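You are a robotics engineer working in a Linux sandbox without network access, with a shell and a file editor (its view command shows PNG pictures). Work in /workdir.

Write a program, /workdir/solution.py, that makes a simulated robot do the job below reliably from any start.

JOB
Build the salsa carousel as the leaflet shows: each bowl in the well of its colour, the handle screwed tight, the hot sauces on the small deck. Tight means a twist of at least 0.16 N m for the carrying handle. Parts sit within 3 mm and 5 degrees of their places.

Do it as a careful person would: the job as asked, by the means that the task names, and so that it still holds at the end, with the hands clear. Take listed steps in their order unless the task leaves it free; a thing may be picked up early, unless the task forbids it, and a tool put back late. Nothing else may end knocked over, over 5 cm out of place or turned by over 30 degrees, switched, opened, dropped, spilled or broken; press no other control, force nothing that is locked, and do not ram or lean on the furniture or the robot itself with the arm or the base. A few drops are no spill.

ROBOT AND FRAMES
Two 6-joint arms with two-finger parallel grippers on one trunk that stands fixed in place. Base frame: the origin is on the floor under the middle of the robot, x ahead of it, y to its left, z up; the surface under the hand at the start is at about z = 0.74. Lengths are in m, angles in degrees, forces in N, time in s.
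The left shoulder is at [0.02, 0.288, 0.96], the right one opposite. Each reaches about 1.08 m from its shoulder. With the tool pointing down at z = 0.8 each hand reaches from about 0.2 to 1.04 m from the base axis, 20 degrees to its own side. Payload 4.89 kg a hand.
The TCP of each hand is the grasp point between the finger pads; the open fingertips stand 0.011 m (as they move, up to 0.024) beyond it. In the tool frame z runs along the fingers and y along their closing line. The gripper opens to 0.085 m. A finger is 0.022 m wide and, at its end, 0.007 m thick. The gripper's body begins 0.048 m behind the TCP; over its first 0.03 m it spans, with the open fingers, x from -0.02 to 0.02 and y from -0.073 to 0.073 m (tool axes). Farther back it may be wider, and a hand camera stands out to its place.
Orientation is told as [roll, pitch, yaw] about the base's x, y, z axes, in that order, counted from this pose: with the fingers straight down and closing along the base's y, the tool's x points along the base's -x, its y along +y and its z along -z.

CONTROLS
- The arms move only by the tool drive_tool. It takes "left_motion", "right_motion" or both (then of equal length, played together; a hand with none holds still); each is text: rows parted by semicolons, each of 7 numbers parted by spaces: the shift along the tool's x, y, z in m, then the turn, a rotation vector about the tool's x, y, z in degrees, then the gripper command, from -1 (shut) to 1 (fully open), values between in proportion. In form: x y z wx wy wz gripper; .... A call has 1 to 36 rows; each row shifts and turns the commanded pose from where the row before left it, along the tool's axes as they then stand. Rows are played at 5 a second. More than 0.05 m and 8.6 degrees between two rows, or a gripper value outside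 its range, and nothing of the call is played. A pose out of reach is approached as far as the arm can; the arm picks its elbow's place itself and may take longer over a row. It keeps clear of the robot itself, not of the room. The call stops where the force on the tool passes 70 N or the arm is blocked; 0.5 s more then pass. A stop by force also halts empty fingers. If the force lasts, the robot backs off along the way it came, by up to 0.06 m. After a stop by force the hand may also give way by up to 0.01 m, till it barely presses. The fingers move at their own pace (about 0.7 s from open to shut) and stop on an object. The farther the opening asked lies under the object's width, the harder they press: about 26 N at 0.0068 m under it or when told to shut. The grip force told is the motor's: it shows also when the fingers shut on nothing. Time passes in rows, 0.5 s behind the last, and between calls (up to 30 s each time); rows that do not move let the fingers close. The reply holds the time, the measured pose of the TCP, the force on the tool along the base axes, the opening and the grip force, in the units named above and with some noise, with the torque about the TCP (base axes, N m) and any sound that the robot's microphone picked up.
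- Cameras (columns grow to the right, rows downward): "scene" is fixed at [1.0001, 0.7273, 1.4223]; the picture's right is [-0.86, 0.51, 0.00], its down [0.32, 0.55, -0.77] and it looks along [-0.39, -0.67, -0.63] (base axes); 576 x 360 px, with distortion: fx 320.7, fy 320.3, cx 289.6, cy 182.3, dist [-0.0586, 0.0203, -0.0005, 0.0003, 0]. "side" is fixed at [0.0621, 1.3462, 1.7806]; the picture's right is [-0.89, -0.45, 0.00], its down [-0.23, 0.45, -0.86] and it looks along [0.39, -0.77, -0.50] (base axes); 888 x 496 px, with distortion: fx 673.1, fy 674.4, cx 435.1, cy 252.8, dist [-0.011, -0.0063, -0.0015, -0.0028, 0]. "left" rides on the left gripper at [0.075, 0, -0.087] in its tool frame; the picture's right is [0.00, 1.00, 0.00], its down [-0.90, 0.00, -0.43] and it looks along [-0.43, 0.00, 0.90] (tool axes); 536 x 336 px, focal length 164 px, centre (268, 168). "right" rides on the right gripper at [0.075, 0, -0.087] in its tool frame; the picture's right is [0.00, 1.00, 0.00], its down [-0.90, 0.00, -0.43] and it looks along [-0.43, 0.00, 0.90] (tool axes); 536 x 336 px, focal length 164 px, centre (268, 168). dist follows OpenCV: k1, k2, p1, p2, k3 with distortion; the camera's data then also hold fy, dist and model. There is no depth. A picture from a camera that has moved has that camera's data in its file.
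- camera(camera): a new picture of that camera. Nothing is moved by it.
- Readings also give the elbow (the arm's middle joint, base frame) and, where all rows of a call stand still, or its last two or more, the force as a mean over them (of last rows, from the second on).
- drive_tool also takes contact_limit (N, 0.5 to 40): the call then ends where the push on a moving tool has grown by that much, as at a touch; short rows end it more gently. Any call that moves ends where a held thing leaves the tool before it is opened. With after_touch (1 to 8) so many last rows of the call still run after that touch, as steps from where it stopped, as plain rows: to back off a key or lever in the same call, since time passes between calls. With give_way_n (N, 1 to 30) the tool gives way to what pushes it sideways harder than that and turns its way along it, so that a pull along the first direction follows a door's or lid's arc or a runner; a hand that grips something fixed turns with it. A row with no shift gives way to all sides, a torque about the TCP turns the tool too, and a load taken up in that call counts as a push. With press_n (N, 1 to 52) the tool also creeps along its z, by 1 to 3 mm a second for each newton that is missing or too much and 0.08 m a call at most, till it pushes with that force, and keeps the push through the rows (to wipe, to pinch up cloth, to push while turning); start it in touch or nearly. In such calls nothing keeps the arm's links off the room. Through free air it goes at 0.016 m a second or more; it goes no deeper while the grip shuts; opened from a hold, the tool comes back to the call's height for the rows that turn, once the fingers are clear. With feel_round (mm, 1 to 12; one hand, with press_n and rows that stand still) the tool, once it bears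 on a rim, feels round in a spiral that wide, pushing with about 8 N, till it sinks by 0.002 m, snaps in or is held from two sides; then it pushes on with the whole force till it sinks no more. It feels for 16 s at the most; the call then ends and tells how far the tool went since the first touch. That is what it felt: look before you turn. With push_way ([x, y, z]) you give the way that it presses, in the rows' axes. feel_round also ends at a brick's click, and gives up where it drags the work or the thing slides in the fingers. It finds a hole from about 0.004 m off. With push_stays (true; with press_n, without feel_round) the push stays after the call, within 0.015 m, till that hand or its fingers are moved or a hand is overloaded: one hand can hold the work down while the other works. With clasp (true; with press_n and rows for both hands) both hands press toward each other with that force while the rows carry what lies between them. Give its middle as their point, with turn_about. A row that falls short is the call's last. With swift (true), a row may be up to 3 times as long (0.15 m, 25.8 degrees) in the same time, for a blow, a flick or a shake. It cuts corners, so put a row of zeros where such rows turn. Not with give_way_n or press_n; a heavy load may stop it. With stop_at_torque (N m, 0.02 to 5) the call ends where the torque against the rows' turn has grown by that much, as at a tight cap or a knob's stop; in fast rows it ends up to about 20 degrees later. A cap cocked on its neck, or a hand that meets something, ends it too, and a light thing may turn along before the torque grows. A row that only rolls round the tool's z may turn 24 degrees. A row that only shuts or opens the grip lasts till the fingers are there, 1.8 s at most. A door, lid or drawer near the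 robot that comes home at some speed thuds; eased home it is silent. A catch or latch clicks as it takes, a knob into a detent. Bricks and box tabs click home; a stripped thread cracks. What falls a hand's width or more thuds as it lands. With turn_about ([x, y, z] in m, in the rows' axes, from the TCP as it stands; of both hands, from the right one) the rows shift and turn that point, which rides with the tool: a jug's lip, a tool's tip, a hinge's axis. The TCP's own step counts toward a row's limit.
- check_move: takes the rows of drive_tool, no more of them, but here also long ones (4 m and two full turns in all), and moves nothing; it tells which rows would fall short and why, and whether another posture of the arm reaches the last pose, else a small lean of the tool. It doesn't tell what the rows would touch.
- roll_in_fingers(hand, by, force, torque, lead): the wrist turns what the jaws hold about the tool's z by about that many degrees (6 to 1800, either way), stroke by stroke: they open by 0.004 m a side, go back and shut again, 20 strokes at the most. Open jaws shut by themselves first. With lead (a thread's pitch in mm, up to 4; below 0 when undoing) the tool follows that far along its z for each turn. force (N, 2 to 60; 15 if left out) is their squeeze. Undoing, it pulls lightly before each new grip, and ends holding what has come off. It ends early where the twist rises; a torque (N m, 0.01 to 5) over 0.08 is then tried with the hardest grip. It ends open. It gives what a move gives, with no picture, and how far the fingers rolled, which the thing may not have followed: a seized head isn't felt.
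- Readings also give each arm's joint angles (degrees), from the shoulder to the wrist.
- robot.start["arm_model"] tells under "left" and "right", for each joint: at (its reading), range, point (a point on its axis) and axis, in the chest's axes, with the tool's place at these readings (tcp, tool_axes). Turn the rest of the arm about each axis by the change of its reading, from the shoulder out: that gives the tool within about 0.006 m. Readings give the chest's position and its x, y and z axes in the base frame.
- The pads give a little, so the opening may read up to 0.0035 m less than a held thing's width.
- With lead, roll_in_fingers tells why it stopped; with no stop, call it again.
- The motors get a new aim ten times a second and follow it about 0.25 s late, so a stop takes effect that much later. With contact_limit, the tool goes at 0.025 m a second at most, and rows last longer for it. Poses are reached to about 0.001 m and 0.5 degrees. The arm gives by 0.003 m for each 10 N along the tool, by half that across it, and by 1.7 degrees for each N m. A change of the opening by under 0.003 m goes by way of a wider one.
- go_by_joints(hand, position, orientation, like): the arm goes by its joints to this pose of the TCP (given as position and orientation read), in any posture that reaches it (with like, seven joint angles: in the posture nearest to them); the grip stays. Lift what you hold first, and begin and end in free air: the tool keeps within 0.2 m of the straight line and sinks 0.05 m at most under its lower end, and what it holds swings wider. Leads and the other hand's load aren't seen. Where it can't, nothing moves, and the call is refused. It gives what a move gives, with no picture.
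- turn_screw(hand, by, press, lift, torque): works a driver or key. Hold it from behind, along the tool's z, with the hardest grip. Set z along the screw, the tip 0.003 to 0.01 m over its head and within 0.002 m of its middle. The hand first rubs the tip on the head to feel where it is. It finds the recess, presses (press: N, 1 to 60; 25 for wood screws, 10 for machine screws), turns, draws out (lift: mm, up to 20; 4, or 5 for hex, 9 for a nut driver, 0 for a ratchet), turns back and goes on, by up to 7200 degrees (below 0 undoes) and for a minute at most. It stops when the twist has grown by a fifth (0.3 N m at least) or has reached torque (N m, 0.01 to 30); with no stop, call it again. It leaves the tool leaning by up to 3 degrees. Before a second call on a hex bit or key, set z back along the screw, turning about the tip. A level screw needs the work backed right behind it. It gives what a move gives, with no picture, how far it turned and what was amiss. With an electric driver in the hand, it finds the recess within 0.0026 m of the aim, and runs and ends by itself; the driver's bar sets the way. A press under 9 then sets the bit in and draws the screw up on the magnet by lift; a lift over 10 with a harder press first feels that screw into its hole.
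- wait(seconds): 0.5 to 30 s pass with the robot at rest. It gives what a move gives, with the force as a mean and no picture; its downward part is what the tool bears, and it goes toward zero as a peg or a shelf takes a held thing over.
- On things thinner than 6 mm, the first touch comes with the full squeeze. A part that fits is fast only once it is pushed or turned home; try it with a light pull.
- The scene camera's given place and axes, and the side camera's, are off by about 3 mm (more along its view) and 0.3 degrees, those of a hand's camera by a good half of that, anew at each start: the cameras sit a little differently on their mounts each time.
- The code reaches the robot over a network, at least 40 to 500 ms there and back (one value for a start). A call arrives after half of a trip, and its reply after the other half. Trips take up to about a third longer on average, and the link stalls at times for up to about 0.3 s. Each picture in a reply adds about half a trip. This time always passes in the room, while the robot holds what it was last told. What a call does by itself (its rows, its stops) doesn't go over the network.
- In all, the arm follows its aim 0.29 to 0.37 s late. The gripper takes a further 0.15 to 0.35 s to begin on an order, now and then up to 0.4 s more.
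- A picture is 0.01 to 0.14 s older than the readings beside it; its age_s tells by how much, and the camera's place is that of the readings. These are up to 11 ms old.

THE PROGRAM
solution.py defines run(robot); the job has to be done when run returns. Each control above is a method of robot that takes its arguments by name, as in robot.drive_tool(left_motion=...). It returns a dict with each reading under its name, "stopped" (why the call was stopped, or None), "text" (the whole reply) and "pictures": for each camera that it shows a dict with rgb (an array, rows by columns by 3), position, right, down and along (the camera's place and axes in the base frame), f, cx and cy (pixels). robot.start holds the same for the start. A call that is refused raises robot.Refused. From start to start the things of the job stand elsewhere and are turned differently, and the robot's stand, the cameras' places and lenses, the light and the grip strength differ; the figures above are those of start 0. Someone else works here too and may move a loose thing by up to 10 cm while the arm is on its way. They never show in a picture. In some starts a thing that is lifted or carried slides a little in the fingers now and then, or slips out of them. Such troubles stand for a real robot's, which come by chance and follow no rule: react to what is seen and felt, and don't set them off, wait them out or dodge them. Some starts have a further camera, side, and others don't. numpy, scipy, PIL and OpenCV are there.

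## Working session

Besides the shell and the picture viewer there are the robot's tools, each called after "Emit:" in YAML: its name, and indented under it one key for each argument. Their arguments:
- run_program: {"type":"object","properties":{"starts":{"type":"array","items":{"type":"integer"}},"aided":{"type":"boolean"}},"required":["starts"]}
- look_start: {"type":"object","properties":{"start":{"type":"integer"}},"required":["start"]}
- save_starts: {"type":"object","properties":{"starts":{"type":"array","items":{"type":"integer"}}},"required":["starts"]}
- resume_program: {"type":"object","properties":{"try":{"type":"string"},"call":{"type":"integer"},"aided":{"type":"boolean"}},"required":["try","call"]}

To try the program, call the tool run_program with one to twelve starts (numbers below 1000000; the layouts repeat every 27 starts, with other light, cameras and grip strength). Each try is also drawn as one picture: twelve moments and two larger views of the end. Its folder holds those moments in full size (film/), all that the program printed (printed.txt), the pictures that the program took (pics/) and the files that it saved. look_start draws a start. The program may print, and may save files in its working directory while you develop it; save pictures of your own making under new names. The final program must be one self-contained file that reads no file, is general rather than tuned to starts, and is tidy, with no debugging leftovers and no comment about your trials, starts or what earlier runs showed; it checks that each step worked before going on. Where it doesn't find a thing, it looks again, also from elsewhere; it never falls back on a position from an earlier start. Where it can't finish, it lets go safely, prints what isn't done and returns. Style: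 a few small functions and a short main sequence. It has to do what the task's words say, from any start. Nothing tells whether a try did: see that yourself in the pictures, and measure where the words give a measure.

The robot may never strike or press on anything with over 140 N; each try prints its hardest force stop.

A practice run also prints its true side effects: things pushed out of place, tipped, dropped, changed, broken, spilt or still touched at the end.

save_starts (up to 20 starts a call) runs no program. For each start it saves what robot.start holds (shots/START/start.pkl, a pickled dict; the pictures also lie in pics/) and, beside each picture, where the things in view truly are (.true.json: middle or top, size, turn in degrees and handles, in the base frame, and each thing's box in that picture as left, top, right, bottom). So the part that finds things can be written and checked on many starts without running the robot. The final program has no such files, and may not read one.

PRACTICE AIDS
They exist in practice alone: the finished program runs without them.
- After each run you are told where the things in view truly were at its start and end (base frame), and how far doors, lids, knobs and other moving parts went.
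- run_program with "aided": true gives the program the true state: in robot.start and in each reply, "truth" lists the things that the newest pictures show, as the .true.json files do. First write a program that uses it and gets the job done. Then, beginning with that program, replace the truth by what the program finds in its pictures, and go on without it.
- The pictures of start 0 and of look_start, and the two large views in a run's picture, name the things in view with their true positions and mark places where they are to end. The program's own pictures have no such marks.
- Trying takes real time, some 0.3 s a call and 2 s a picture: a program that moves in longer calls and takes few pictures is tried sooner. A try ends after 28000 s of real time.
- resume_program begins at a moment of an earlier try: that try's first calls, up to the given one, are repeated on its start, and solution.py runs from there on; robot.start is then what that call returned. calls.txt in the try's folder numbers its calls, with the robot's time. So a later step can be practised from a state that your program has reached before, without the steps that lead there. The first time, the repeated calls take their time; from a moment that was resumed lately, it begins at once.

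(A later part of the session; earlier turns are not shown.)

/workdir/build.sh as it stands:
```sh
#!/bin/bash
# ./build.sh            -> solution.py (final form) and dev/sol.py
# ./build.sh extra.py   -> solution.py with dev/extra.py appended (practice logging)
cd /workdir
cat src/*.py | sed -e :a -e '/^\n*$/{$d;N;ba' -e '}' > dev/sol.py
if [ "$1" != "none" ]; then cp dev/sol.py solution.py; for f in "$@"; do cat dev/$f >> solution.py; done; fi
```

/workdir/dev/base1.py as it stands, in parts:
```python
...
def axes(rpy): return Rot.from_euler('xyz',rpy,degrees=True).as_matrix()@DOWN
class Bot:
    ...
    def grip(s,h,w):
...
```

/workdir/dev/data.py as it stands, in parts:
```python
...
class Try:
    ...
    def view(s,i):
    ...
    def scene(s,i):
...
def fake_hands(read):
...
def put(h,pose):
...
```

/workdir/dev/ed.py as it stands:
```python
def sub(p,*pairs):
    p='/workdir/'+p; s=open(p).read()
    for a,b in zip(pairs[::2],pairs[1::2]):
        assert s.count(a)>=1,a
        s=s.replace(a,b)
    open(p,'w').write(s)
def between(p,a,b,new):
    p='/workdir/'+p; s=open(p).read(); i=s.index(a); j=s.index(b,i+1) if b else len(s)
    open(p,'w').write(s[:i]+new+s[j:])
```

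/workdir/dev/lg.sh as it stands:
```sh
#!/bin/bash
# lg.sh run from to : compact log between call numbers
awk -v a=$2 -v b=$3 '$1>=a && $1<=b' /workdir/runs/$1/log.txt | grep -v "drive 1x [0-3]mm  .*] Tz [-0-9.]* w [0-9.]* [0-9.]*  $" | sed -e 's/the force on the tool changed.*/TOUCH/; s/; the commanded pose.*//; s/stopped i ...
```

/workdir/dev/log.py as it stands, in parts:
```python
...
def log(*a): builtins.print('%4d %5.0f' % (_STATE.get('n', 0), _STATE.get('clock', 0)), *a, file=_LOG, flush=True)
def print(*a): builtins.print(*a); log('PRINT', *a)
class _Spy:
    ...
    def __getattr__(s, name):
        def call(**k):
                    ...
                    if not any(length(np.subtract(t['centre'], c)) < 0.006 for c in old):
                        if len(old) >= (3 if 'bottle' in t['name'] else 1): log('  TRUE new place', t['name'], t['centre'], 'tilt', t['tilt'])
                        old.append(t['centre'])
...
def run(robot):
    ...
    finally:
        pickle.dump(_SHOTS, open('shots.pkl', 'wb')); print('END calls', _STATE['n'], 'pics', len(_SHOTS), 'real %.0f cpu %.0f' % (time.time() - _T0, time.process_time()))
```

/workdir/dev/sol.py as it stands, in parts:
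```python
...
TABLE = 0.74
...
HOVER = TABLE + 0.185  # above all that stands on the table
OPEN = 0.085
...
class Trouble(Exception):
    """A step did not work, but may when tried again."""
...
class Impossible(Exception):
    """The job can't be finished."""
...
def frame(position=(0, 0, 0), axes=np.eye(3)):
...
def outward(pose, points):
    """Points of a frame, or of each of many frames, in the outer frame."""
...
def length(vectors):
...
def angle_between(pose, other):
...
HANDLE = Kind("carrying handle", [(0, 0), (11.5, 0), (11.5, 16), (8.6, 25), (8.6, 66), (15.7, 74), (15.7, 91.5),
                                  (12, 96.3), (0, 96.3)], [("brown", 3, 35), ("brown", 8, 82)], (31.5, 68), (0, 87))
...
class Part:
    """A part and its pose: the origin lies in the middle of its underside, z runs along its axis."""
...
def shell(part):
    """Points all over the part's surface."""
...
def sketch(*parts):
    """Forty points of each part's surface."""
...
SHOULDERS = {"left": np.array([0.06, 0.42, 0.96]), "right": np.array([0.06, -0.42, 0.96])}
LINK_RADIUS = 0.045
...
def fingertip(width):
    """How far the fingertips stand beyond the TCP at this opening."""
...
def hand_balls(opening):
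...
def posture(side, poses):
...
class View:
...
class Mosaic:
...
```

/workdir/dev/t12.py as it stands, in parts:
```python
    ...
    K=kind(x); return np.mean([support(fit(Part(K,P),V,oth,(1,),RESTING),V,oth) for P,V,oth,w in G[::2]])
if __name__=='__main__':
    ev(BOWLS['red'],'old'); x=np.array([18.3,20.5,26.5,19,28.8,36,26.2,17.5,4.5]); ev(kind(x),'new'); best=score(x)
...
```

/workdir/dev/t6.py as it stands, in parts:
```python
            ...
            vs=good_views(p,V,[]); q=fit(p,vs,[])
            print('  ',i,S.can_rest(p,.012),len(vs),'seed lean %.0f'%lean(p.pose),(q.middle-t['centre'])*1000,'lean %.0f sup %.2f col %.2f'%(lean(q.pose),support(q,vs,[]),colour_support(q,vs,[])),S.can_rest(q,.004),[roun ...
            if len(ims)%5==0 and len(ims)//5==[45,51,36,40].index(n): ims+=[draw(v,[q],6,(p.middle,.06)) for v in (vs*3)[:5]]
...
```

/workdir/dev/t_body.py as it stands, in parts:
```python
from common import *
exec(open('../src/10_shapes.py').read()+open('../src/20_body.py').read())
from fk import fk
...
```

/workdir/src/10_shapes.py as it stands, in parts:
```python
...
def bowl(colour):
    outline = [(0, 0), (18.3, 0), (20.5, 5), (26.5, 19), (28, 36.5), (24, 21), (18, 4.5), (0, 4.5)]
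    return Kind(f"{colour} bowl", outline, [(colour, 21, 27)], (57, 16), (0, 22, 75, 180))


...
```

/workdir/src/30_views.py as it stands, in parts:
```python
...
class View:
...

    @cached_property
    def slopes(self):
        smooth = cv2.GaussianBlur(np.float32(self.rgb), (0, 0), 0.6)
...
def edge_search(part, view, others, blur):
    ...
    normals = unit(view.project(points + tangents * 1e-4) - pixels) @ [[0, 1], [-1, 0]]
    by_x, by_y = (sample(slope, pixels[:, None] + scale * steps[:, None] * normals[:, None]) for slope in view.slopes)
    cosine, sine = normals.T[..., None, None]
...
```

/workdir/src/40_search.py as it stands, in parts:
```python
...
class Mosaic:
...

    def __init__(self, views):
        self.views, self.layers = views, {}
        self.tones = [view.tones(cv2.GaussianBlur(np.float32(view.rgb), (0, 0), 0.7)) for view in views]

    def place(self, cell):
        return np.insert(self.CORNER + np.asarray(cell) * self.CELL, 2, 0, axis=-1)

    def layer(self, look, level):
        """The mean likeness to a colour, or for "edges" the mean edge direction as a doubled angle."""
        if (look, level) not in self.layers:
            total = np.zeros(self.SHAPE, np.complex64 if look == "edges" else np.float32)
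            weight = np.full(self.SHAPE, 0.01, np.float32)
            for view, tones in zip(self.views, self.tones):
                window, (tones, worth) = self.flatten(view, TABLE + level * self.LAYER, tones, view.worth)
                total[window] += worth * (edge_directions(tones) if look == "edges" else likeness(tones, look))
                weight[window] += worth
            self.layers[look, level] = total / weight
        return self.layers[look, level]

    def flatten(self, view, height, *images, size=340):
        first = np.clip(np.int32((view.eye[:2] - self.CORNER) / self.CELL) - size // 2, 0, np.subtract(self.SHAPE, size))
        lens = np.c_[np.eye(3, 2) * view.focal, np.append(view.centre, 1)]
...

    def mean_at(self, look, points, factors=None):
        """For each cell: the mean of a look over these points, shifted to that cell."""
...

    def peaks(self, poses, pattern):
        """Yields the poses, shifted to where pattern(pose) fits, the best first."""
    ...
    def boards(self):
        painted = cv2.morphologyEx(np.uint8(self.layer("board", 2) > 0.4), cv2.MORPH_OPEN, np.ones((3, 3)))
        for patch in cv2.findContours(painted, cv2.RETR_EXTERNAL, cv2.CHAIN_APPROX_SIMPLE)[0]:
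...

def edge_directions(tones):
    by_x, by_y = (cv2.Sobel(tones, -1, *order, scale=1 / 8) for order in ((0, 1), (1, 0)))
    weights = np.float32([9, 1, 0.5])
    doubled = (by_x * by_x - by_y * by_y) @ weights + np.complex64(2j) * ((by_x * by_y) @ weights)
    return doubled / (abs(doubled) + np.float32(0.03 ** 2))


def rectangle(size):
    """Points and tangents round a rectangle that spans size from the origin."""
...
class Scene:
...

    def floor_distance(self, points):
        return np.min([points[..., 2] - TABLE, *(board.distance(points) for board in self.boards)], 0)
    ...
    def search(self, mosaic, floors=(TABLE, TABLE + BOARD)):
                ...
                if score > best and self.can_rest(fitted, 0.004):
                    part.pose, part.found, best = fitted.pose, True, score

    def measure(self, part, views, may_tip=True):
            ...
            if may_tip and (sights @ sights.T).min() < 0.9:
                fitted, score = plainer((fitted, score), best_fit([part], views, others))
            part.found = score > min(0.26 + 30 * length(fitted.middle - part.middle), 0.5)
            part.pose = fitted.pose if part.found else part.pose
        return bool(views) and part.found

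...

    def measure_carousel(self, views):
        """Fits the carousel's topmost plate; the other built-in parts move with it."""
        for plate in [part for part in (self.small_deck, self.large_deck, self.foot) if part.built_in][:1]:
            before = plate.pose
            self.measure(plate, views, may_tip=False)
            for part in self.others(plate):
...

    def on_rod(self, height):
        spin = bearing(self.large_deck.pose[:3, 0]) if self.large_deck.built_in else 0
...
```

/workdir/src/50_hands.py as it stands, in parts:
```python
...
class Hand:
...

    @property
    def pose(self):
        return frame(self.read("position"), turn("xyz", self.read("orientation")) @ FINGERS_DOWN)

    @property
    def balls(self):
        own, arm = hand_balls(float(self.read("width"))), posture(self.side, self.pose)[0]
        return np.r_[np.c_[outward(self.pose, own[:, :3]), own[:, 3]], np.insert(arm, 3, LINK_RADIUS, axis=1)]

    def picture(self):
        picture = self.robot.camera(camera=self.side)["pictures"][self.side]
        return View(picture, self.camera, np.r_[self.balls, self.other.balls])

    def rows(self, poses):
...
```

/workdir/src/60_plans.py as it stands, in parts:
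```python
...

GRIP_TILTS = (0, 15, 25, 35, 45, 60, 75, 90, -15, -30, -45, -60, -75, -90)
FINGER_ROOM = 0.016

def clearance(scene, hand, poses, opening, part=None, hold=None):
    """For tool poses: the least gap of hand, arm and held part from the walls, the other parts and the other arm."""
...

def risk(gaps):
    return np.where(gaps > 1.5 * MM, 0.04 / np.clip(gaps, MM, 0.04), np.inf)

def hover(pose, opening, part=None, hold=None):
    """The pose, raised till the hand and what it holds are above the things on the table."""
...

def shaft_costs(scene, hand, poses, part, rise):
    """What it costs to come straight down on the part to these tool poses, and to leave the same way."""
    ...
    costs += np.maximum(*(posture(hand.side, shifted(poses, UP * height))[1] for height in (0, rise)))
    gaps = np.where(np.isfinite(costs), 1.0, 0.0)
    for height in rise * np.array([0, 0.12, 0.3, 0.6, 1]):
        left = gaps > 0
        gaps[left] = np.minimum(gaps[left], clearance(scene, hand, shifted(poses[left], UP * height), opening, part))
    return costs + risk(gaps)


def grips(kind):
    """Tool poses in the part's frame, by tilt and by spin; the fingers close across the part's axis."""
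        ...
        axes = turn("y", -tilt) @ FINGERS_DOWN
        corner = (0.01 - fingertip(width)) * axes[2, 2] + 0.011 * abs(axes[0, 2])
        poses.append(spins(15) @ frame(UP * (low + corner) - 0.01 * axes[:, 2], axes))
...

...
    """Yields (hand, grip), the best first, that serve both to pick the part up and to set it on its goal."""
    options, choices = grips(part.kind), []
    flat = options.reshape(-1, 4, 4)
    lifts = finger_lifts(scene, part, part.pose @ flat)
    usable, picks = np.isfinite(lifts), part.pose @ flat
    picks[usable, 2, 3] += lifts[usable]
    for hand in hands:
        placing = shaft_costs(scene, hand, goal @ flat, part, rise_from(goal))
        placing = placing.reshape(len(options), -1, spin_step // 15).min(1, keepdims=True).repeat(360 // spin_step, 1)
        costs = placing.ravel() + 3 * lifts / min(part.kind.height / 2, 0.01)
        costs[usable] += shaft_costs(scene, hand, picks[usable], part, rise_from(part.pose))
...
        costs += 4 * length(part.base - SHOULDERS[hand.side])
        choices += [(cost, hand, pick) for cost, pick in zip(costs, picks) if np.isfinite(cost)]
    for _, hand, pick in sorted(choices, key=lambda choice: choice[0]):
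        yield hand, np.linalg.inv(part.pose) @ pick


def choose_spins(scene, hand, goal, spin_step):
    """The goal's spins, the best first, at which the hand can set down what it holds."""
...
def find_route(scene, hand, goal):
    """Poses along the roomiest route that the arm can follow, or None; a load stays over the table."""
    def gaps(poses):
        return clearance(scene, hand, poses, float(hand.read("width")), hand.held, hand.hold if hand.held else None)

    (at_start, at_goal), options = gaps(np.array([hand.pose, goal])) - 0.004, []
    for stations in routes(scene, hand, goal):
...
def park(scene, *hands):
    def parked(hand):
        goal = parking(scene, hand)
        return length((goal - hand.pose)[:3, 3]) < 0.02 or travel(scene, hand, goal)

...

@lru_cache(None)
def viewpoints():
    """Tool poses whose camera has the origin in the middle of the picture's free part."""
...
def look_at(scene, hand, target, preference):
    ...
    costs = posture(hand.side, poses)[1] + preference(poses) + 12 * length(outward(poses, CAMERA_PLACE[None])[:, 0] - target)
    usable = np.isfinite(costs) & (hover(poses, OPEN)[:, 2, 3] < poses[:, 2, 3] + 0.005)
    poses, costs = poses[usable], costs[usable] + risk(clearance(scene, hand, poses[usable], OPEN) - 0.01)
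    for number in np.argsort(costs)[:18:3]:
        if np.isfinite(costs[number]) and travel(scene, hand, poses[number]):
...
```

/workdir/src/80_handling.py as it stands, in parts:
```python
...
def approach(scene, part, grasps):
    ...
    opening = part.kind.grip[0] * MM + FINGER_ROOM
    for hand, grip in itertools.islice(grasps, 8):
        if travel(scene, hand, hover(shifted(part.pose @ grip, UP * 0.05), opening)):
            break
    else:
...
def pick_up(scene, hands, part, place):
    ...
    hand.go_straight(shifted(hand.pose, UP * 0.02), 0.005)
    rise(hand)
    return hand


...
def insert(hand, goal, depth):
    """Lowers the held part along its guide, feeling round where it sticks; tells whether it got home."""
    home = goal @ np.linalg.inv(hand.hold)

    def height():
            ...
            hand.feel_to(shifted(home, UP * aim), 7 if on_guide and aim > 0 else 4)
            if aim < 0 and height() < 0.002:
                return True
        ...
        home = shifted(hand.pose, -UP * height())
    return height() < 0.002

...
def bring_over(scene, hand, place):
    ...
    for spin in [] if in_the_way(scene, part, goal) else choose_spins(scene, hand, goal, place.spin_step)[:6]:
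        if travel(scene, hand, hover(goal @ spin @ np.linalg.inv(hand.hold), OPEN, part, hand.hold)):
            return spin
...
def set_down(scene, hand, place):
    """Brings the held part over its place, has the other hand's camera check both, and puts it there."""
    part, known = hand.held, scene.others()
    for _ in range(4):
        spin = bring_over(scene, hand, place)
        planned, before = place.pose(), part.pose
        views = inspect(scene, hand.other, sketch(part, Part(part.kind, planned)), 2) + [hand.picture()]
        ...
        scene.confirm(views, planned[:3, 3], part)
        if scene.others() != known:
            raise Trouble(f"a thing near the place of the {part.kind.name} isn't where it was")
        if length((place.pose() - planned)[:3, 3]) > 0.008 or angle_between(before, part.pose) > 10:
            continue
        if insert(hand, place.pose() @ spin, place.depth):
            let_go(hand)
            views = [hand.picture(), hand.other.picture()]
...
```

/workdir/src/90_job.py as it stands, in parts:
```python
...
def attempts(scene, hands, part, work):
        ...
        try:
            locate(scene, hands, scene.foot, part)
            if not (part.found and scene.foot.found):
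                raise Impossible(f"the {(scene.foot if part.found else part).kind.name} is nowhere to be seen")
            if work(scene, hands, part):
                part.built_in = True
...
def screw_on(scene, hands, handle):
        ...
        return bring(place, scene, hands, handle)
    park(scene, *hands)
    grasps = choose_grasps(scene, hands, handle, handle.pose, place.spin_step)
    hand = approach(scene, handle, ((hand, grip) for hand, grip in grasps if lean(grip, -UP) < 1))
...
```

```bash
cd /workdir/dev && export OMP_NUM_THREADS=1 OPENBLAS_NUM_THREADS=1 && python3 - <<'E'
from ed import *
sub('src/10_shapes.py','[(0, 0), (18.3, 0), (20.5, 5), (26.5, 19), (28, 36.5), (24, 21), (18, 4.5), (0, 4.5)]','[(0, 0), (19, 0), (21, 5), (27, 19), (28.6, 36.3), (26.2, 36.3), (24.2, 20), (17.5, 5.5), (0, 5.5)]')
E
../build.sh none; cat > why.py <<'E'
from data import *
def why(sc,H,p,goals):
    for h in H: put(h,parking(sc,h))
    print(p.base,p.pose[:3,2], sc.table.pose[:3,3], sc.walls[1].pose[:3,3]); w=p.kind.grip[0]*MM+FINGER_ROOM
    flat=grips(p.kind).reshape(-1,4,4); picks=p.pose@flat; L=finger_lifts(sc,p,picks)
    for n in np.flatnonzero(np.isfinite(L))[:30]:
        P=shifted(picks[n],UP*L[n])[None]
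        print(GRIP_TILTS[n//24],n%24*15,'lift %.0f'%(L[n]*1000),'lean %.0f'%lean(P[0],-UP),[ (round(float(posture(h.side,P)[1][0]),1),round(float(clearance(sc,h,P,w,p)[0]*1000)),round(float(shaft_costs(sc,h,P,p,.185)[0]),1)) for h in H])
    for goal in goals:
      for h in H: print(goal[:3,3],shaft_costs(sc,h,goal@flat,p,rise_from(goal)).reshape(-1,24).min(1))
if __name__=='__main__':
    import sys
    T=Try(sys.argv[1]); i=int(sys.argv[2]); sc=T.scene(i); H=fake_hands(T.S[i]['read']); why(sc,H,eval('sc.'+sys.argv[3]),[eval(a) for a in sys.argv[4:]])
E
python3 why.py 015_start57 -1 handle "sc.on_rod(.1625)"; ./lg.sh 015_start67 96 141 "picture\|INSP" | cut -c1-170 | sed 's/{.press_n.*\]}/FEEL/'; ./lg.sh 015_start57 90 91
```

```text
[ 0.63 -0.48  0.75] [-0.02 -1.    0.06] [ 0.45 -0.68  0.74] [ 0.86 -0.25  0.74]
15 0 lift 8 lean 71 [(inf, -201, inf), (0.7, -259, inf)]
15 15 lift 8 lean 72 [(inf, -200, inf), (0.9, -256, inf)]
15 345 lift 8 lean 72 [(inf, -201, inf), (0.5, -264, inf)]
25 0 lift 2 lean 61 [(inf, -183, inf), (0.5, -232, inf)]
25 15 lift 6 lean 62 [(inf, -182, inf), (0.8, -225, inf)]
25 345 lift 6 lean 62 [(inf, -183, inf), (0.3, -240, inf)]
35 0 lift 2 lean 51 [(inf, -157, inf), (0.3, -203, inf)]
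35 15 lift 8 lean 53 [(inf, -156, inf), (0.6, -193, inf)]
35 345 lift 8 lean 53 [(inf, -158, inf), (0.2, -214, inf)]
45 0 lift 2 lean 41 [(inf, -124, inf), (0.2, -171, inf)]
45 15 lift 8 lean 43 [(inf, -123, inf), (0.4, -159, inf)]
45 345 lift 8 lean 43 [(inf, -125, inf), (0.1, -184, inf)]
60 0 lift 2 lean 26 [(inf, -64, inf), (0.1, -122, inf)]
60 15 lift 8 lean 30 [(inf, -63, inf), (0.2, -110, inf)]
60 345 lift 8 lean 30 [(inf, -66, inf), (0.0, -135, inf)]
75 0 lift 2 lean 11 [(inf, 6, inf), (0.1, -71, inf)]
75 15 lift 6 lean 19 [(inf, 7, inf), (0.2, -61, inf)]
75 345 lift 6 lean 19 [(inf, 4, inf), (0.1, -83, inf)]
90 0 lift 0 lean 4 [(inf, 70, inf), (0.1, -19, inf)]
90 15 lift 6 lean 15 [(inf, 70, inf), (0.3, -12, inf)]
90 345 lift 6 lean 15 [(inf, 69, inf), (0.1, -28, inf)]
-45 165 lift 8 lean 43 [(inf, -125, inf), (0.7, -184, inf)]
-45 180 lift 2 lean 41 [(inf, -124, inf), (1.1, -171, inf)]
-45 195 lift 8 lean 43 [(inf, -123, inf), (1.8, -159, inf)]
-60 165 lift 8 lean 30 [(inf, -66, inf), (0.5, -135, inf)]
-60 180 lift 2 lean 26 [(inf, -64, inf), (0.7, -122, inf)]
-60 195 lift 8 lean 30 [(inf, -63, inf), (1.1, -110, inf)]
-75 165 lift 6 lean 19 [(inf, -3, inf), (0.4, -83, inf)]
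-75 180 lift 2 lean 11 [(inf, -2, inf), (0.5, -71, inf)]
-75 195 lift 6 lean 19 [(inf, -2, inf), (0.7, -61, inf)]
[ 0.72 -0.03  0.9 ] [1.96 1.36 1.58 2.04 2.69 3.99 5.65 7.67 1.86 2.21 3.56 6.06 9.29  inf]
[ 0.72 -0.03  0.9 ] [1.47 1.27 1.55 2.04 2.71 4.02 5.68 7.95 1.58 2.08 3.5  6.04 9.3   inf]
 96 138 r drive 9x 165mm [842.7 -3.5 986.7] [ -0.3 -34.9 29.9] F [ 0.3 0.4 -14. ] Tz -0.01 w 0.01 31.9 
 96 138 SET_DOWN right
 98 141 r drive 3x 61mm [792. -37.5 988.9] [ -0.3 -34.9 30. ] F [ 0. 0.6 -13.5] Tz -0.01 w 0.01 32.0 
 100 147 l drive 14x 554mm [ 789.7 105.1 1015.1] [-45.8 -22.1 9.5] F [-0.3 0.1 0.1] Tz 0.01 w 0.0852 0.1 
 101 147 TRUE new place carousel foot [0.796, -0.035, 1.01] tilt 0
 103 154 l drive 14x 234mm [ 581.8 30.9 1093.3] [-46.3 -22.6 70. ] F [-0.1 -0.3 0.6] Tz 0.03 w 0.0852 0.0 
 105 154 fit foot [797.8 -35.4 927.8] lean 1.5 TRUE err [ 2.3 -2.5 1.3] tilt 0 moved [ 0.3 -1.1 1.2] sup 0.67 3 views
 105 154 INSERT right
 107 165 r drive 35x 170mm cl4 [790. -34.9 817.2] [ -2. -34.3 31.5] F [ 0.9 1. -13.1] Tz -0.03 w 0.01 31.9 
 110 171 r drive 3x 10mm cl4 [791.5 -34. 807.1] [ -1.9 -34.4 31.4] F [ 0.5 0.3 -13. ] Tz -0.01 w 0.01 31.6 
 111 172 r drive 2x 8mm cl4 [791.2 -34.4 803.5] [ -1.8 -34.4 31.4] F [ -0.4 -0.8 -12.1] Tz -0.01 w 0.01 32.3 2: TOUCH
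 112 174 r drive 1x 5mm cl4 [790.9 -34.2 803.4] [ -1.8 -34.4 31.4] F [ -0.1 0.5 -12.7] Tz 0.01 w 0.01 32.1 1: TOUCH
 113 191 r drive 2x 0mm FEEL [792.7 -33.8 803.2] [ -1.4 -34.4 35.2] 
 114 193 r drive 1x 4mm cl4 [792.4 -33.9 803.1] [ -1.2 -34.4 34.5] F [ 0.1 -1.2 -7.9] Tz -0.07 w 0.0099 31.5 1: TOUCH
 115 210 r drive 2x 0mm FEEL [792.7 -33.6 802.9] [ -0.5 -34.4 35.9] 
 116 212 r drive 1x 4mm cl4 [792.8 -33.8 803. ] [ -0.3 -34.3 36. ] F [-1.3 2.4 -7.3] Tz -0.01 w 0.0096 31.6 1: TOUCH
 117 229 r drive 2x 0mm FEEL [794.6 -36.9 803.4] [ -0.4 -34.6 36.1]
 118 233 r drive 10x 185mm [794.6 -36.5 986.6] [ -0.9 -34.4 36.9] F [ -0.1 -0.8 -14.2] Tz -0.01 w 0.0095 32.3 
 120 237 l drive 14x 474mm [ 361.2 447.7 1080.9] [-0.2 -0.2 -0.2] F [-0.7 -0.5 -0.6] Tz -0.02 w 0.0852 0.2 
 122 239 r drive 2x 4mm [790.7 -34. 984.9] [ -1.6 -34.6 31. ] F [ -0.7 0.7 -13.1] Tz -0.04 w 0.0095 32.3 
 124 243 l drive 14x 554mm [ 790.5 106.8 1012.4] [-46. -22.1 9.9] F [0.7 0.2 0.8] Tz 0.0 w 0.0852 0.2 
 127 249 l drive 14x 236mm [ 583. 32. 1093.5] [-46.1 -22.6 69.5] F [-0.5 -0.5 0.2] Tz 0.03 w 0.0852 0.1 
 128 249 TRUE new place carousel foot [0.794, -0.031, 1.006] tilt 1
 129 249 fit foot [795.8 -33.2 922.5] lean 0.9 TRUE err [-0.1 -1.3 0. ] tilt 1 moved [-0.8 -0.1 -1.9] sup 0.65 3 views
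 129 249 INSERT right
 131 259 r drive 34x 166mm cl4 [789.4 -35.9 820. ] [ -0.3 -34.2 30.7] F [ 0.1 -0.9 -11.9] Tz 0.01 w 0.0095 31.4 
 134 263 r drive 3x 10mm cl4 [793.8 -34. 810. ] [ -0.2 -34.6 30.3] F [ -0.3 -0.3 -12.4] Tz 0.01 w 0.0095 31.6 
 135 265 r drive 2x 9mm cl4 [792.5 -34.4 803.5] [ -0.3 -34.7 30.5] F [ 1.9 0.8 -9.6] Tz 0.08 w 0.0095 31.8 2: TOUCH
 137 269 r drive 5x 45mm [792.9 -35.3 847.2] [ -0.3 -34.8 30.5] F [ 0.9 -1. -0.1] Tz 0.02 w 0.0258 0.1 
 138 272 r drive 6x 103mm [791.5 -35.8 950.2] [ -0.3 -34.7 30.5] F [-0.7 0. 1.6] Tz -0.02 w 0.0258 0.0 
 140 274 TRUE new place carousel foot [0.797, -0.032, 0.823] tilt 0
 141 274 fit foot [796.6 -32.4 740. ] lean 0.0 TRUE err [-0.4 -0.4 0.5] tilt 0 moved [-0.4 1.6 0. ] sup 0.76 2 views
 141 274 LOCATE
 141 274 LOCATE
 141 274 PICK_UP bearing ring
 90 128 r drive 29x 145mm cl4 [ 871.6 -394.2 800.9] [ -0.2 -35.1 0. ] F [-0.7 -1.2 -0.3] Tz -0.02 w 0.0658 0.1 
 91 128 picture 31 right
 91 128 TRUE new place bearing ring [0.879, -0.481, 0.745] tilt 0
 91 128 fit bearing ring [ 892.4 -388.8 740. ] lean 0.0 TRUE err [16.4 6.2 0. ] tilt 0 moved [16.4 5.8 0. ] sup 0.17 1 views
 91 128 PRINT Trying again: the bearing ring or a thing near it isn't where it was.
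 91 128 RECOVER
```

```bash
cd /workdir/dev && export OMP_NUM_THREADS=1 OPENBLAS_NUM_THREADS=1 && cat > mem.py <<'E'
from data import *
import resource,time
def rss(t): print(t,resource.getrusage(0).ru_maxrss//1024,'MB %.1fs'%time.process_time())
rss('imp'); T=Try('015_start78'); T.S=T.S[:30]; rss('load'); V=[T.view(i) for i in range(30)]; sc=Scene()
sc.map_furniture(Mosaic(V[:8])); rss('first'); calibrate(list(T.cams.values()),V,sc.table); rss('cal'); m=Mosaic(V); rss('mosaic'); sc.map_furniture(m); rss('furn'); print(len(m.layers)); sc.search(m); rss('search'); print(len(m.layers),sum(l.nbytes for l in m.layers.values())>>20)
E
python3 mem.py; grep -h "new place" ../runs/015_start{55,56,59,62,64,66}/log.txt
```

```text
imp 89 MB 0.3s
load 122 MB 0.3s
first 183 MB 1.4s
cal 201 MB 4.0s
mosaic 226 MB 4.0s
furn 250 MB 6.4s
17
search 465 MB 38.0s
105 107
  40    53   TRUE new place folded blue t-shirt [0.647, 0.591, 0.75] tilt 0
  40    58   TRUE new place folded blue t-shirt [0.797, 0.641, 0.75] tilt 0
  37    53   TRUE new place folded blue t-shirt [0.797, 0.641, 0.75] tilt 0
  37    48   TRUE new place folded blue t-shirt [0.747, 0.591, 0.75] tilt 0
  19    28   TRUE new place carousel foot [0.762, 0.001, 0.823] tilt 0
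  37    52   TRUE new place folded blue t-shirt [0.747, 0.691, 0.75] tilt 0
  40    44   TRUE new place folded blue t-shirt [0.797, 0.741, 0.75] tilt 0
```

```bash
cd /workdir/dev && export OMP_NUM_THREADS=1 OPENBLAS_NUM_THREADS=1 && python3 - <<'E'
from ed import *
sub('src/30_views.py','''    @cached_property
    def slopes(self):''','''    @lru_cache(10)
    def slopes(self):''','for slope in view.slopes)','for slope in view.slopes())')
between('src/40_search.py','    def __init__(self, views):','    def place(self','''    def __init__(self, views):
        self.views, self.layers = views, {}
        self.tones = [np.int16(1000 * view.tones(cv2.GaussianBlur(np.float32(view.rgb), (0, 0), 0.7))) for view in views]

''')
between('src/40_search.py','    def layer(self','    def flatten(','''    def layer(self, look, level):
        """In per cent: the mean likeness to a colour, or for "edges" cosine and sine of the doubled direction."""
        if (look, level) not in self.layers:
            total = np.zeros((1 + (look == "edges"), *self.SHAPE), np.float32)
            weight = np.full(self.SHAPE, 0.01, np.float32)
            for view, tones in zip(self.views, self.tones):
                (rows, columns), (tones, worth) = self.flatten(view, TABLE + level * self.LAYER, tones, view.worth)
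                tones = tones / np.float32(1000)
                total[:, rows, columns] += worth * (edge_directions(tones) if look == "edges" else likeness(tones, look))
                weight[rows, columns] += worth
            self.layers[look, level] = np.int8(np.round(100 * total / weight))
        return self.layers[look, level]

''')
between('src/40_search.py','    def mean_at(self','    def peaks(','''    def mean_at(self, look, points, factors):
        """For each cell: the mean of a look over these points, shifted to that cell."""
        total, every = np.zeros(self.SHAPE, np.float32), len(points) // 70 + 1
        for point, weights in zip(points[::every], np.float32(factors)[::every]):
            offset = np.int32(np.round(point[:2] / self.CELL))
            source, target = (tuple(map(slice, np.maximum(way, 0), self.SHAPE + way)) for way in (offset, -offset))
            for plane, weight in zip(self.layer(look, round((point[2] - TABLE) / self.LAYER)), weights):
                total[target] += plane[source] * weight
        return total / (100 * len(points[::every]))

    def match(self, points, tangents, areas=()):
        """For each cell: how well these edges and coloured areas fit when shifted there."""
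        x, y = tangents.T[:2]
        outline = self.mean_at("edges", points, np.c_[y * y - x * x, -2 * x * y])
        colour = np.mean([self.mean_at(colour, spots, np.ones_like(spots)) for colour, spots in areas] or [1], 0)
        return np.maximum(outline, 0) * np.float32(colour + 0.15)

''')
between('src/40_search.py','def edge_directions(','def rectangle(','''def edge_directions(tones):
    by_x, by_y = (cv2.Sobel(tones, -1, *order, scale=1 / 8) for order in ((0, 1), (1, 0)))
    doubled = [cv2.transform(product, np.array([[9, 1, 0.5]])) for product in (by_x ** 2 - by_y ** 2, 2 * by_x * by_y)]
    return doubled / (cv2.magnitude(*doubled) + np.float32(0.03 ** 2))


''')
sub('src/40_search.py','self.layer("board", 2) > 0.4','self.layer("board", 2)[0] > 40','size=340','size=300','plainer((fitted, score), best_fit([part], views, others))','plainer((fitted, score), best_fit([part], views, others), 0.08)')
sub('src/60_plans.py','GRIP_TILTS = (0, 15, 25, 35, 45, 60, 75, 90, -15, -30, -45, -60, -75, -90)','GRIP_TILTS = (25, 35, *(tilt for tilt in range(-165, 181, 15) if tilt != 30))','corner = (0.01 - fingertip(width)) * axes[2, 2] +','corner = (fingertip(width) - 0.01) * abs(axes[2, 2]) +')
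between('src/60_plans.py','def choose_grasps(','def choose_spins(','''def choose_grasps(scene, hands, part, goal, spin_step):
    """Yields (hand, grip), the best first, that serve both to pick the part up and to set it on its goal."""
    options, choices = grips(part.kind), []
    lifts = finger_lifts(scene, part, part.pose @ options.reshape(-1, 4, 4)).reshape(options.shape[:2])
    usable, picks = np.isfinite(lifts), part.pose @ options
    picks[usable, 2, 3] += lifts[usable]
    for hand in hands:
        costs = 3 * lifts / min(part.kind.height / 2, 0.01) + 4 * length(part.base - SHOULDERS[hand.side])
        costs += sum(6 * (angle_between(picks, pose) < 40) for pose in part.failed_grasps)
        costs[usable] += shaft_costs(scene, hand, picks[usable], part, rise_from(part.pose))
        for tilt in np.flatnonzero(np.isfinite(costs).any(1)):
            placing = shaft_costs(scene, hand, goal @ options[tilt], part, rise_from(goal))
            costs[tilt] += np.tile(placing.reshape(360 // spin_step, -1).min(0), 360 // spin_step)
        choices += [(costs[index], hand, picks[index]) for index in zip(*np.nonzero(np.isfinite(costs)))]
    for _, hand, pick in sorted(choices, key=lambda choice: choice[0]):
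        yield hand, np.linalg.inv(part.pose) @ pick


''')
sub('src/60_plans.py','''    for height in rise * np.array([0, 0.12, 0.3, 0.6, 1]):
        left = gaps > 0
''','''    for height in rise * np.array([0, 0.12, 0.3, 0.6, 1]):
        left = (gaps > 0) & (lean(poses, -UP) < 80)
''','def grips(kind):','@lru_cache(None)\ndef grips(kind):')
sub('src/80_handling.py','''    home = goal @ np.linalg.inv(hand.hold)
''','''    home, near_enough = goal @ np.linalg.inv(hand.hold), 1.7 * MM + hand.held.kind.radius / 40
''','if aim < 0 and height() < 0.002:','if aim < 0 and height() < near_enough:','    return height() < 0.002','    return height() < near_enough')
sub('dev/log.py',"if len(old) >= (3","if 'shirt' not in t['name'] and len(old) >= (3")
sub('dev/log.py',"'real %.0f cpu %.0f' % (time.time() - _T0, time.process_time())","'real %.0f cpu %.0f MB %d' % (time.time() - _T0, time.process_time(), __import__('resource').getrusage(0).ru_maxrss >> 10)")
E
../build.sh none; python3 mem.py; python3 -c "import numpy; print(numpy.__version__)"; python3 - <<'E'
from data import *
import time
T=Try('015_start57'); sc=T.scene(-1); H=fake_hands(T.S[-1]['read'])
for h in H: put(h,parking(sc,h))
p=sc.handle
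for tip,spin in((0,0),(87,180),(87,130)):
  for spot in sc.free_spots(p,.05):
    t=time.time(); g=list(choose_grasps(sc,H,p,shifted(resting_pose(HANDLE,tip,spin),spot),15)); print(tip,spin,spot,len(g),'%.2f'%(time.time()-t))
E
```

```text
imp 89 MB 0.4s
load 122 MB 0.4s
first 176 MB 1.3s
cal 213 MB 3.9s
mosaic 213 MB 4.0s
furn 215 MB 5.7s
17
search 287 MB 33.1s
105 26
2.3.5
0 0 [ 0.62 -0.4   0.75] 20 0.16
0 0 [ 0.62 -0.29  0.75] 20 0.16
0 0 [ 0.72 -0.39  0.75] 20 0.15
0 0 [ 0.53 -0.35  0.75] 20 0.15
87 180 [ 0.62 -0.4   0.75] 20 0.17
87 180 [ 0.62 -0.29  0.75] 20 0.18
87 180 [ 0.72 -0.39  0.75] 18 0.16
87 180 [ 0.53 -0.35  0.75] 20 0.17
87 130 [ 0.62 -0.4   0.75] 20 0.17
87 130 [ 0.62 -0.29  0.75] 20 0.18
87 130 [ 0.72 -0.39  0.75] 20 0.17
87 130 [ 0.53 -0.35  0.75] 20 0.18
```

```bash
cd /workdir/dev && export OMP_NUM_THREADS=1 OPENBLAS_NUM_THREADS=1 && python3 - <<'E'
from ed import *
sub('src/60_plans.py','left = (gaps > 0) & (lean(poses, -UP) < 80)','left = gaps > 0','gaps = np.where(np.isfinite(costs), 1.0, 0.0)','gaps = np.where(np.isfinite(costs) & (lean(poses, -UP) < 80), 1.0, 0.0)')
E
../build.sh none; python3 -m cProfile -s tottime mem.py | sed -n 10,28p | cut -c1-130
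```

```text
         14692336 function calls (14671142 primitive calls) in 36.715 seconds

   Ordered by: internal time

   ncalls  tottime  percall  cumtime  percall filename:lineno(function)
     1566    6.821    0.004   17.098    0.011 sol.py:581(mean_at)
     6572    5.867    0.001    5.867    0.001 {warpPerspective}
   272261    1.678    0.000    1.678    0.000 {built-in method numpy._core._multiarray_umath.c_einsum}
     2529    1.116    0.000    2.291    0.001 sol.py:410(likeness)
     9436    1.113    0.000    3.705    0.000 sol.py:267(hidden)
       30    0.885    0.029    0.885    0.029 {method 'detectAndCompute' of 'cv2.Feature2D' objects}
    10245    0.876    0.000    0.876    0.000 {remap}
    80126    0.831    0.000    5.269    0.000 sol.py:211(revolved_edges)
   279634    0.795    0.000    0.795    0.000 {method 'reduce' of 'numpy.ufunc' objects}
     8986    0.790    0.000    1.026    0.000 sol.py:399(behind_balls)
    11680    0.748    0.000    1.015    0.000 sol.py:185(distance)
     4910    0.746    0.000   11.667    0.002 sol.py:464(edge_search)
    59574    0.684    0.000    2.332    0.000 numeric.py:1556(cross)
   272142    0.667    0.000    2.546    0.000 sol.py:65(length)
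```

```bash
cd /workdir/dev && export OMP_NUM_THREADS=1 OPENBLAS_NUM_THREADS=1 && python3 - <<'E'
from ed import *
between('src/60_plans.py','def clearance(','def risk(','''def body(hand, poses, opening, load=None):
    """Middles and radii of the balls that fill the hand, its load and its arm, at each tool pose."""
    balls, links = hand_balls(opening), posture(hand.side, poses)[0]
    if load:
        balls = np.r_[balls, np.insert(shell(load)[::2], 3, 0, axis=1)]
    radii = np.r_[balls[:, 3], np.full(links.shape[1], LINK_RADIUS + 0.012)]
    return np.concatenate([outward(poses, balls[:, :3]), links], 1), radii


def clearance(scene, middles, radii, part=None):
    """For each body: its least gap from the walls and the other parts, and its arm's from the table."""
    arm = radii > LINK_RADIUS
    return np.minimum((scene.distance(middles, part) - radii).min(1),
                      (scene.floor_distance(middles[:, arm]) - radii[arm]).min(1))


def room(scene, hand, poses):
    """For tool poses: the least gap from the things and from the other arm."""
    def coarse(sizes):
        return (sizes > 0.01) | (np.arange(len(sizes)) % 10 == 0)

    (middles, radii), other = body(hand, poses, max(hand.opening, float(hand.read("width"))), hand.load), hand.other.balls
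    drops = (0, 0.05, 0.1, 0.15) if hand.other.held else (0,)  # it has yet to set its load down
    other, own = np.concatenate([other[coarse(other[:, 3])] - (0, 0, drop, 0) for drop in drops]), coarse(radii)
    apart = (cdist(middles[:, own].reshape(-1, 3), other[:, :3]) - other[:, 3]).min(1).reshape(-1, own.sum())
    return np.minimum(clearance(scene, middles, radii, hand.held), (apart - radii[own]).min(1) - 0.02)


''')
between('src/60_plans.py','def hover(','def shaft_costs(','''def hover(pose, opening, load=None):
    """The pose, raised till the hand and its load are above the things on the table."""
    balls = hand_balls(opening)
    lowest = (outward(pose, balls[:, :3])[..., 2] - balls[:, 3]).min(-1)
    if load:
        lowest = np.minimum(lowest, outward(pose, shell(load))[..., 2].min(-1))
    raised = pose.copy()
    raised[..., 2, 3] += np.maximum(HOVER - lowest, 0)
    return raised


''')
sub('src/60_plans.py','''        gaps[left] = np.minimum(gaps[left], clearance(scene, hand, shifted(poses[left], UP * height), opening, part))
''','''        raised = body(hand, shifted(poses[left], UP * height), opening)
        gaps[left] = np.minimum(gaps[left], clearance(scene, *raised, part))
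''','''    def gaps(poses):
        return clearance(scene, hand, poses, float(hand.read("width")), hand.held, hand.hold if hand.held else None)

''','''    gaps = partial(room, scene, hand)
''','''    usable = np.isfinite(costs) & (hover(poses, OPEN)[:, 2, 3] < poses[:, 2, 3] + 0.005)
    poses, costs = poses[usable], costs[usable] + risk(clearance(scene, hand, poses[usable], OPEN) - 0.01)
''','''    costs[hover(poses, OPEN)[:, 2, 3] > poses[:, 2, 3] + 0.005] = np.inf
    best = np.argsort(costs)[:300]
    poses, costs = poses[best], costs[best] + risk(room(scene, hand, poses[best]) - 0.01)
''','return length((goal - hand.pose)[:3, 3]) < 0.02 or','return hand.held or length((goal - hand.pose)[:3, 3]) < 0.02 or')
sub('src/50_hands.py','''    def picture(self):''','''    @property
    def load(self):
        """The held part, posed in the tool frame."""
        return self.held and Part(self.held.kind, self.hold)

    def picture(self):''')
sub('src/80_handling.py','hand.held, hand.hold if hand.held else None','hand.load','OPEN, part, hand.hold)','OPEN, hand.load)','''    rise(hand)
    hand.set_opening(OPEN)
''','''    rise(hand)
    hand.opening = OPEN
''','''    park(scene, *hands)
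''','','''islice(grasps, 8):
''','''islice(grasps, 8):
        park(scene, hand.other)
''','''    part, known = hand.held, scene.others()
    for _ in range(4):''','''    part = hand.held
    for _ in range(4):''','planned, before = place.pose(), part.pose','planned, before, known = place.pose(), part.pose, scene.others()','''        if scene.others() != known:
            raise Trouble(f"a thing near the place of the {part.kind.name} isn't where it was")
''','''        if scene.others() != known:
            locate(scene, (hand, hand.other))
            if not set(known) <= set(scene.others()):
                raise Trouble(f"a thing near the place of the {part.kind.name} isn't where it was")
            continue
''')
sub('src/90_job.py','''    park(scene, *hands)
    grasps''','    grasps')
sub('src/40_search.py','''                    part.pose, part.found, best = fitted.pose, True, score
''','''                    part.found, best = True, score
                    self.put(part, fitted.pose)
''','''            part.pose = fitted.pose if part.found else part.pose
''','''            self.put(part, fitted.pose if part.found else part.pose)
''','''    def floor_distance(''','''    @property
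    def top_plate(self):
        return next((part for part in (self.small_deck, self.large_deck, self.foot) if part.built_in), None)

    def put(self, part, pose):
        """Notes a part's pose; all that is built in moves with the carousel's top plate."""
        if part is self.top_plate and part.pose is not None:
            step = pose @ np.linalg.inv(part.pose) if part is self.large_deck else frame(pose[:3, 3] - part.base)
            for other in self.parts:
                other.pose = step @ other.pose if other.built_in else other.pose
        part.pose = pose

    def floor_distance(''')
between('src/40_search.py','    def measure_carousel(','    def on_rod(','''    def measure_carousel(self, views):
        if self.top_plate:
            self.measure(self.top_plate, views, may_tip=False)

''')
sub('src/90_job.py','''            locate(scene, hands, scene.foot, part)
            if not (part.found and scene.foot.found):
                raise Impossible(f"the {(scene.foot if part.found else part).kind.name} is nowhere to be seen")
''','''            needed = part, scene.top_plate or part
            locate(scene, hands, *needed)
            for missing in set(needed) - set(scene.others()):
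                raise Impossible(f"the {missing.kind.name} is nowhere to be seen")
''')
E
../build.sh log.py; python3 - <<'E'
from data import *
import time,resource
T=Try('015_start57'); sc=T.scene(-1); H=fake_hands(T.S[-1]['read'])
for h in H: put(h,parking(sc,h))
p=sc.handle
for tip,spin in((0,0),(87,180)):
  for spot in list(sc.free_spots(p,.05))[:2]:
    t=time.time(); g=list(choose_grasps(sc,H,p,shifted(resting_pose(HANDLE,tip,spin),spot),15)); print(tip,spin,spot,len(g),'%.2f'%(time.time()-t))
def tr(sc,h,goal):
    r=find_route(sc,h,goal)
    if r is not None: put(h,goal)
    return r is not None
sol.travel=tr; Hand.picture=lambda s: T.view(3)
t=time.time(); print(len(inspect(sc,H[0],sketch(sc.foot),2)),time.time()-t,resource.getrusage(0).ru_maxrss>>10)
E
```

```text
0 0 [ 0.62 -0.4   0.75] 0 0.11
0 0 [ 0.62 -0.29  0.75] 0 0.11
87 180 [ 0.62 -0.4   0.75] 20 0.12
87 180 [ 0.62 -0.29  0.75] 20 0.12
2 0.33598875999450684 144
```

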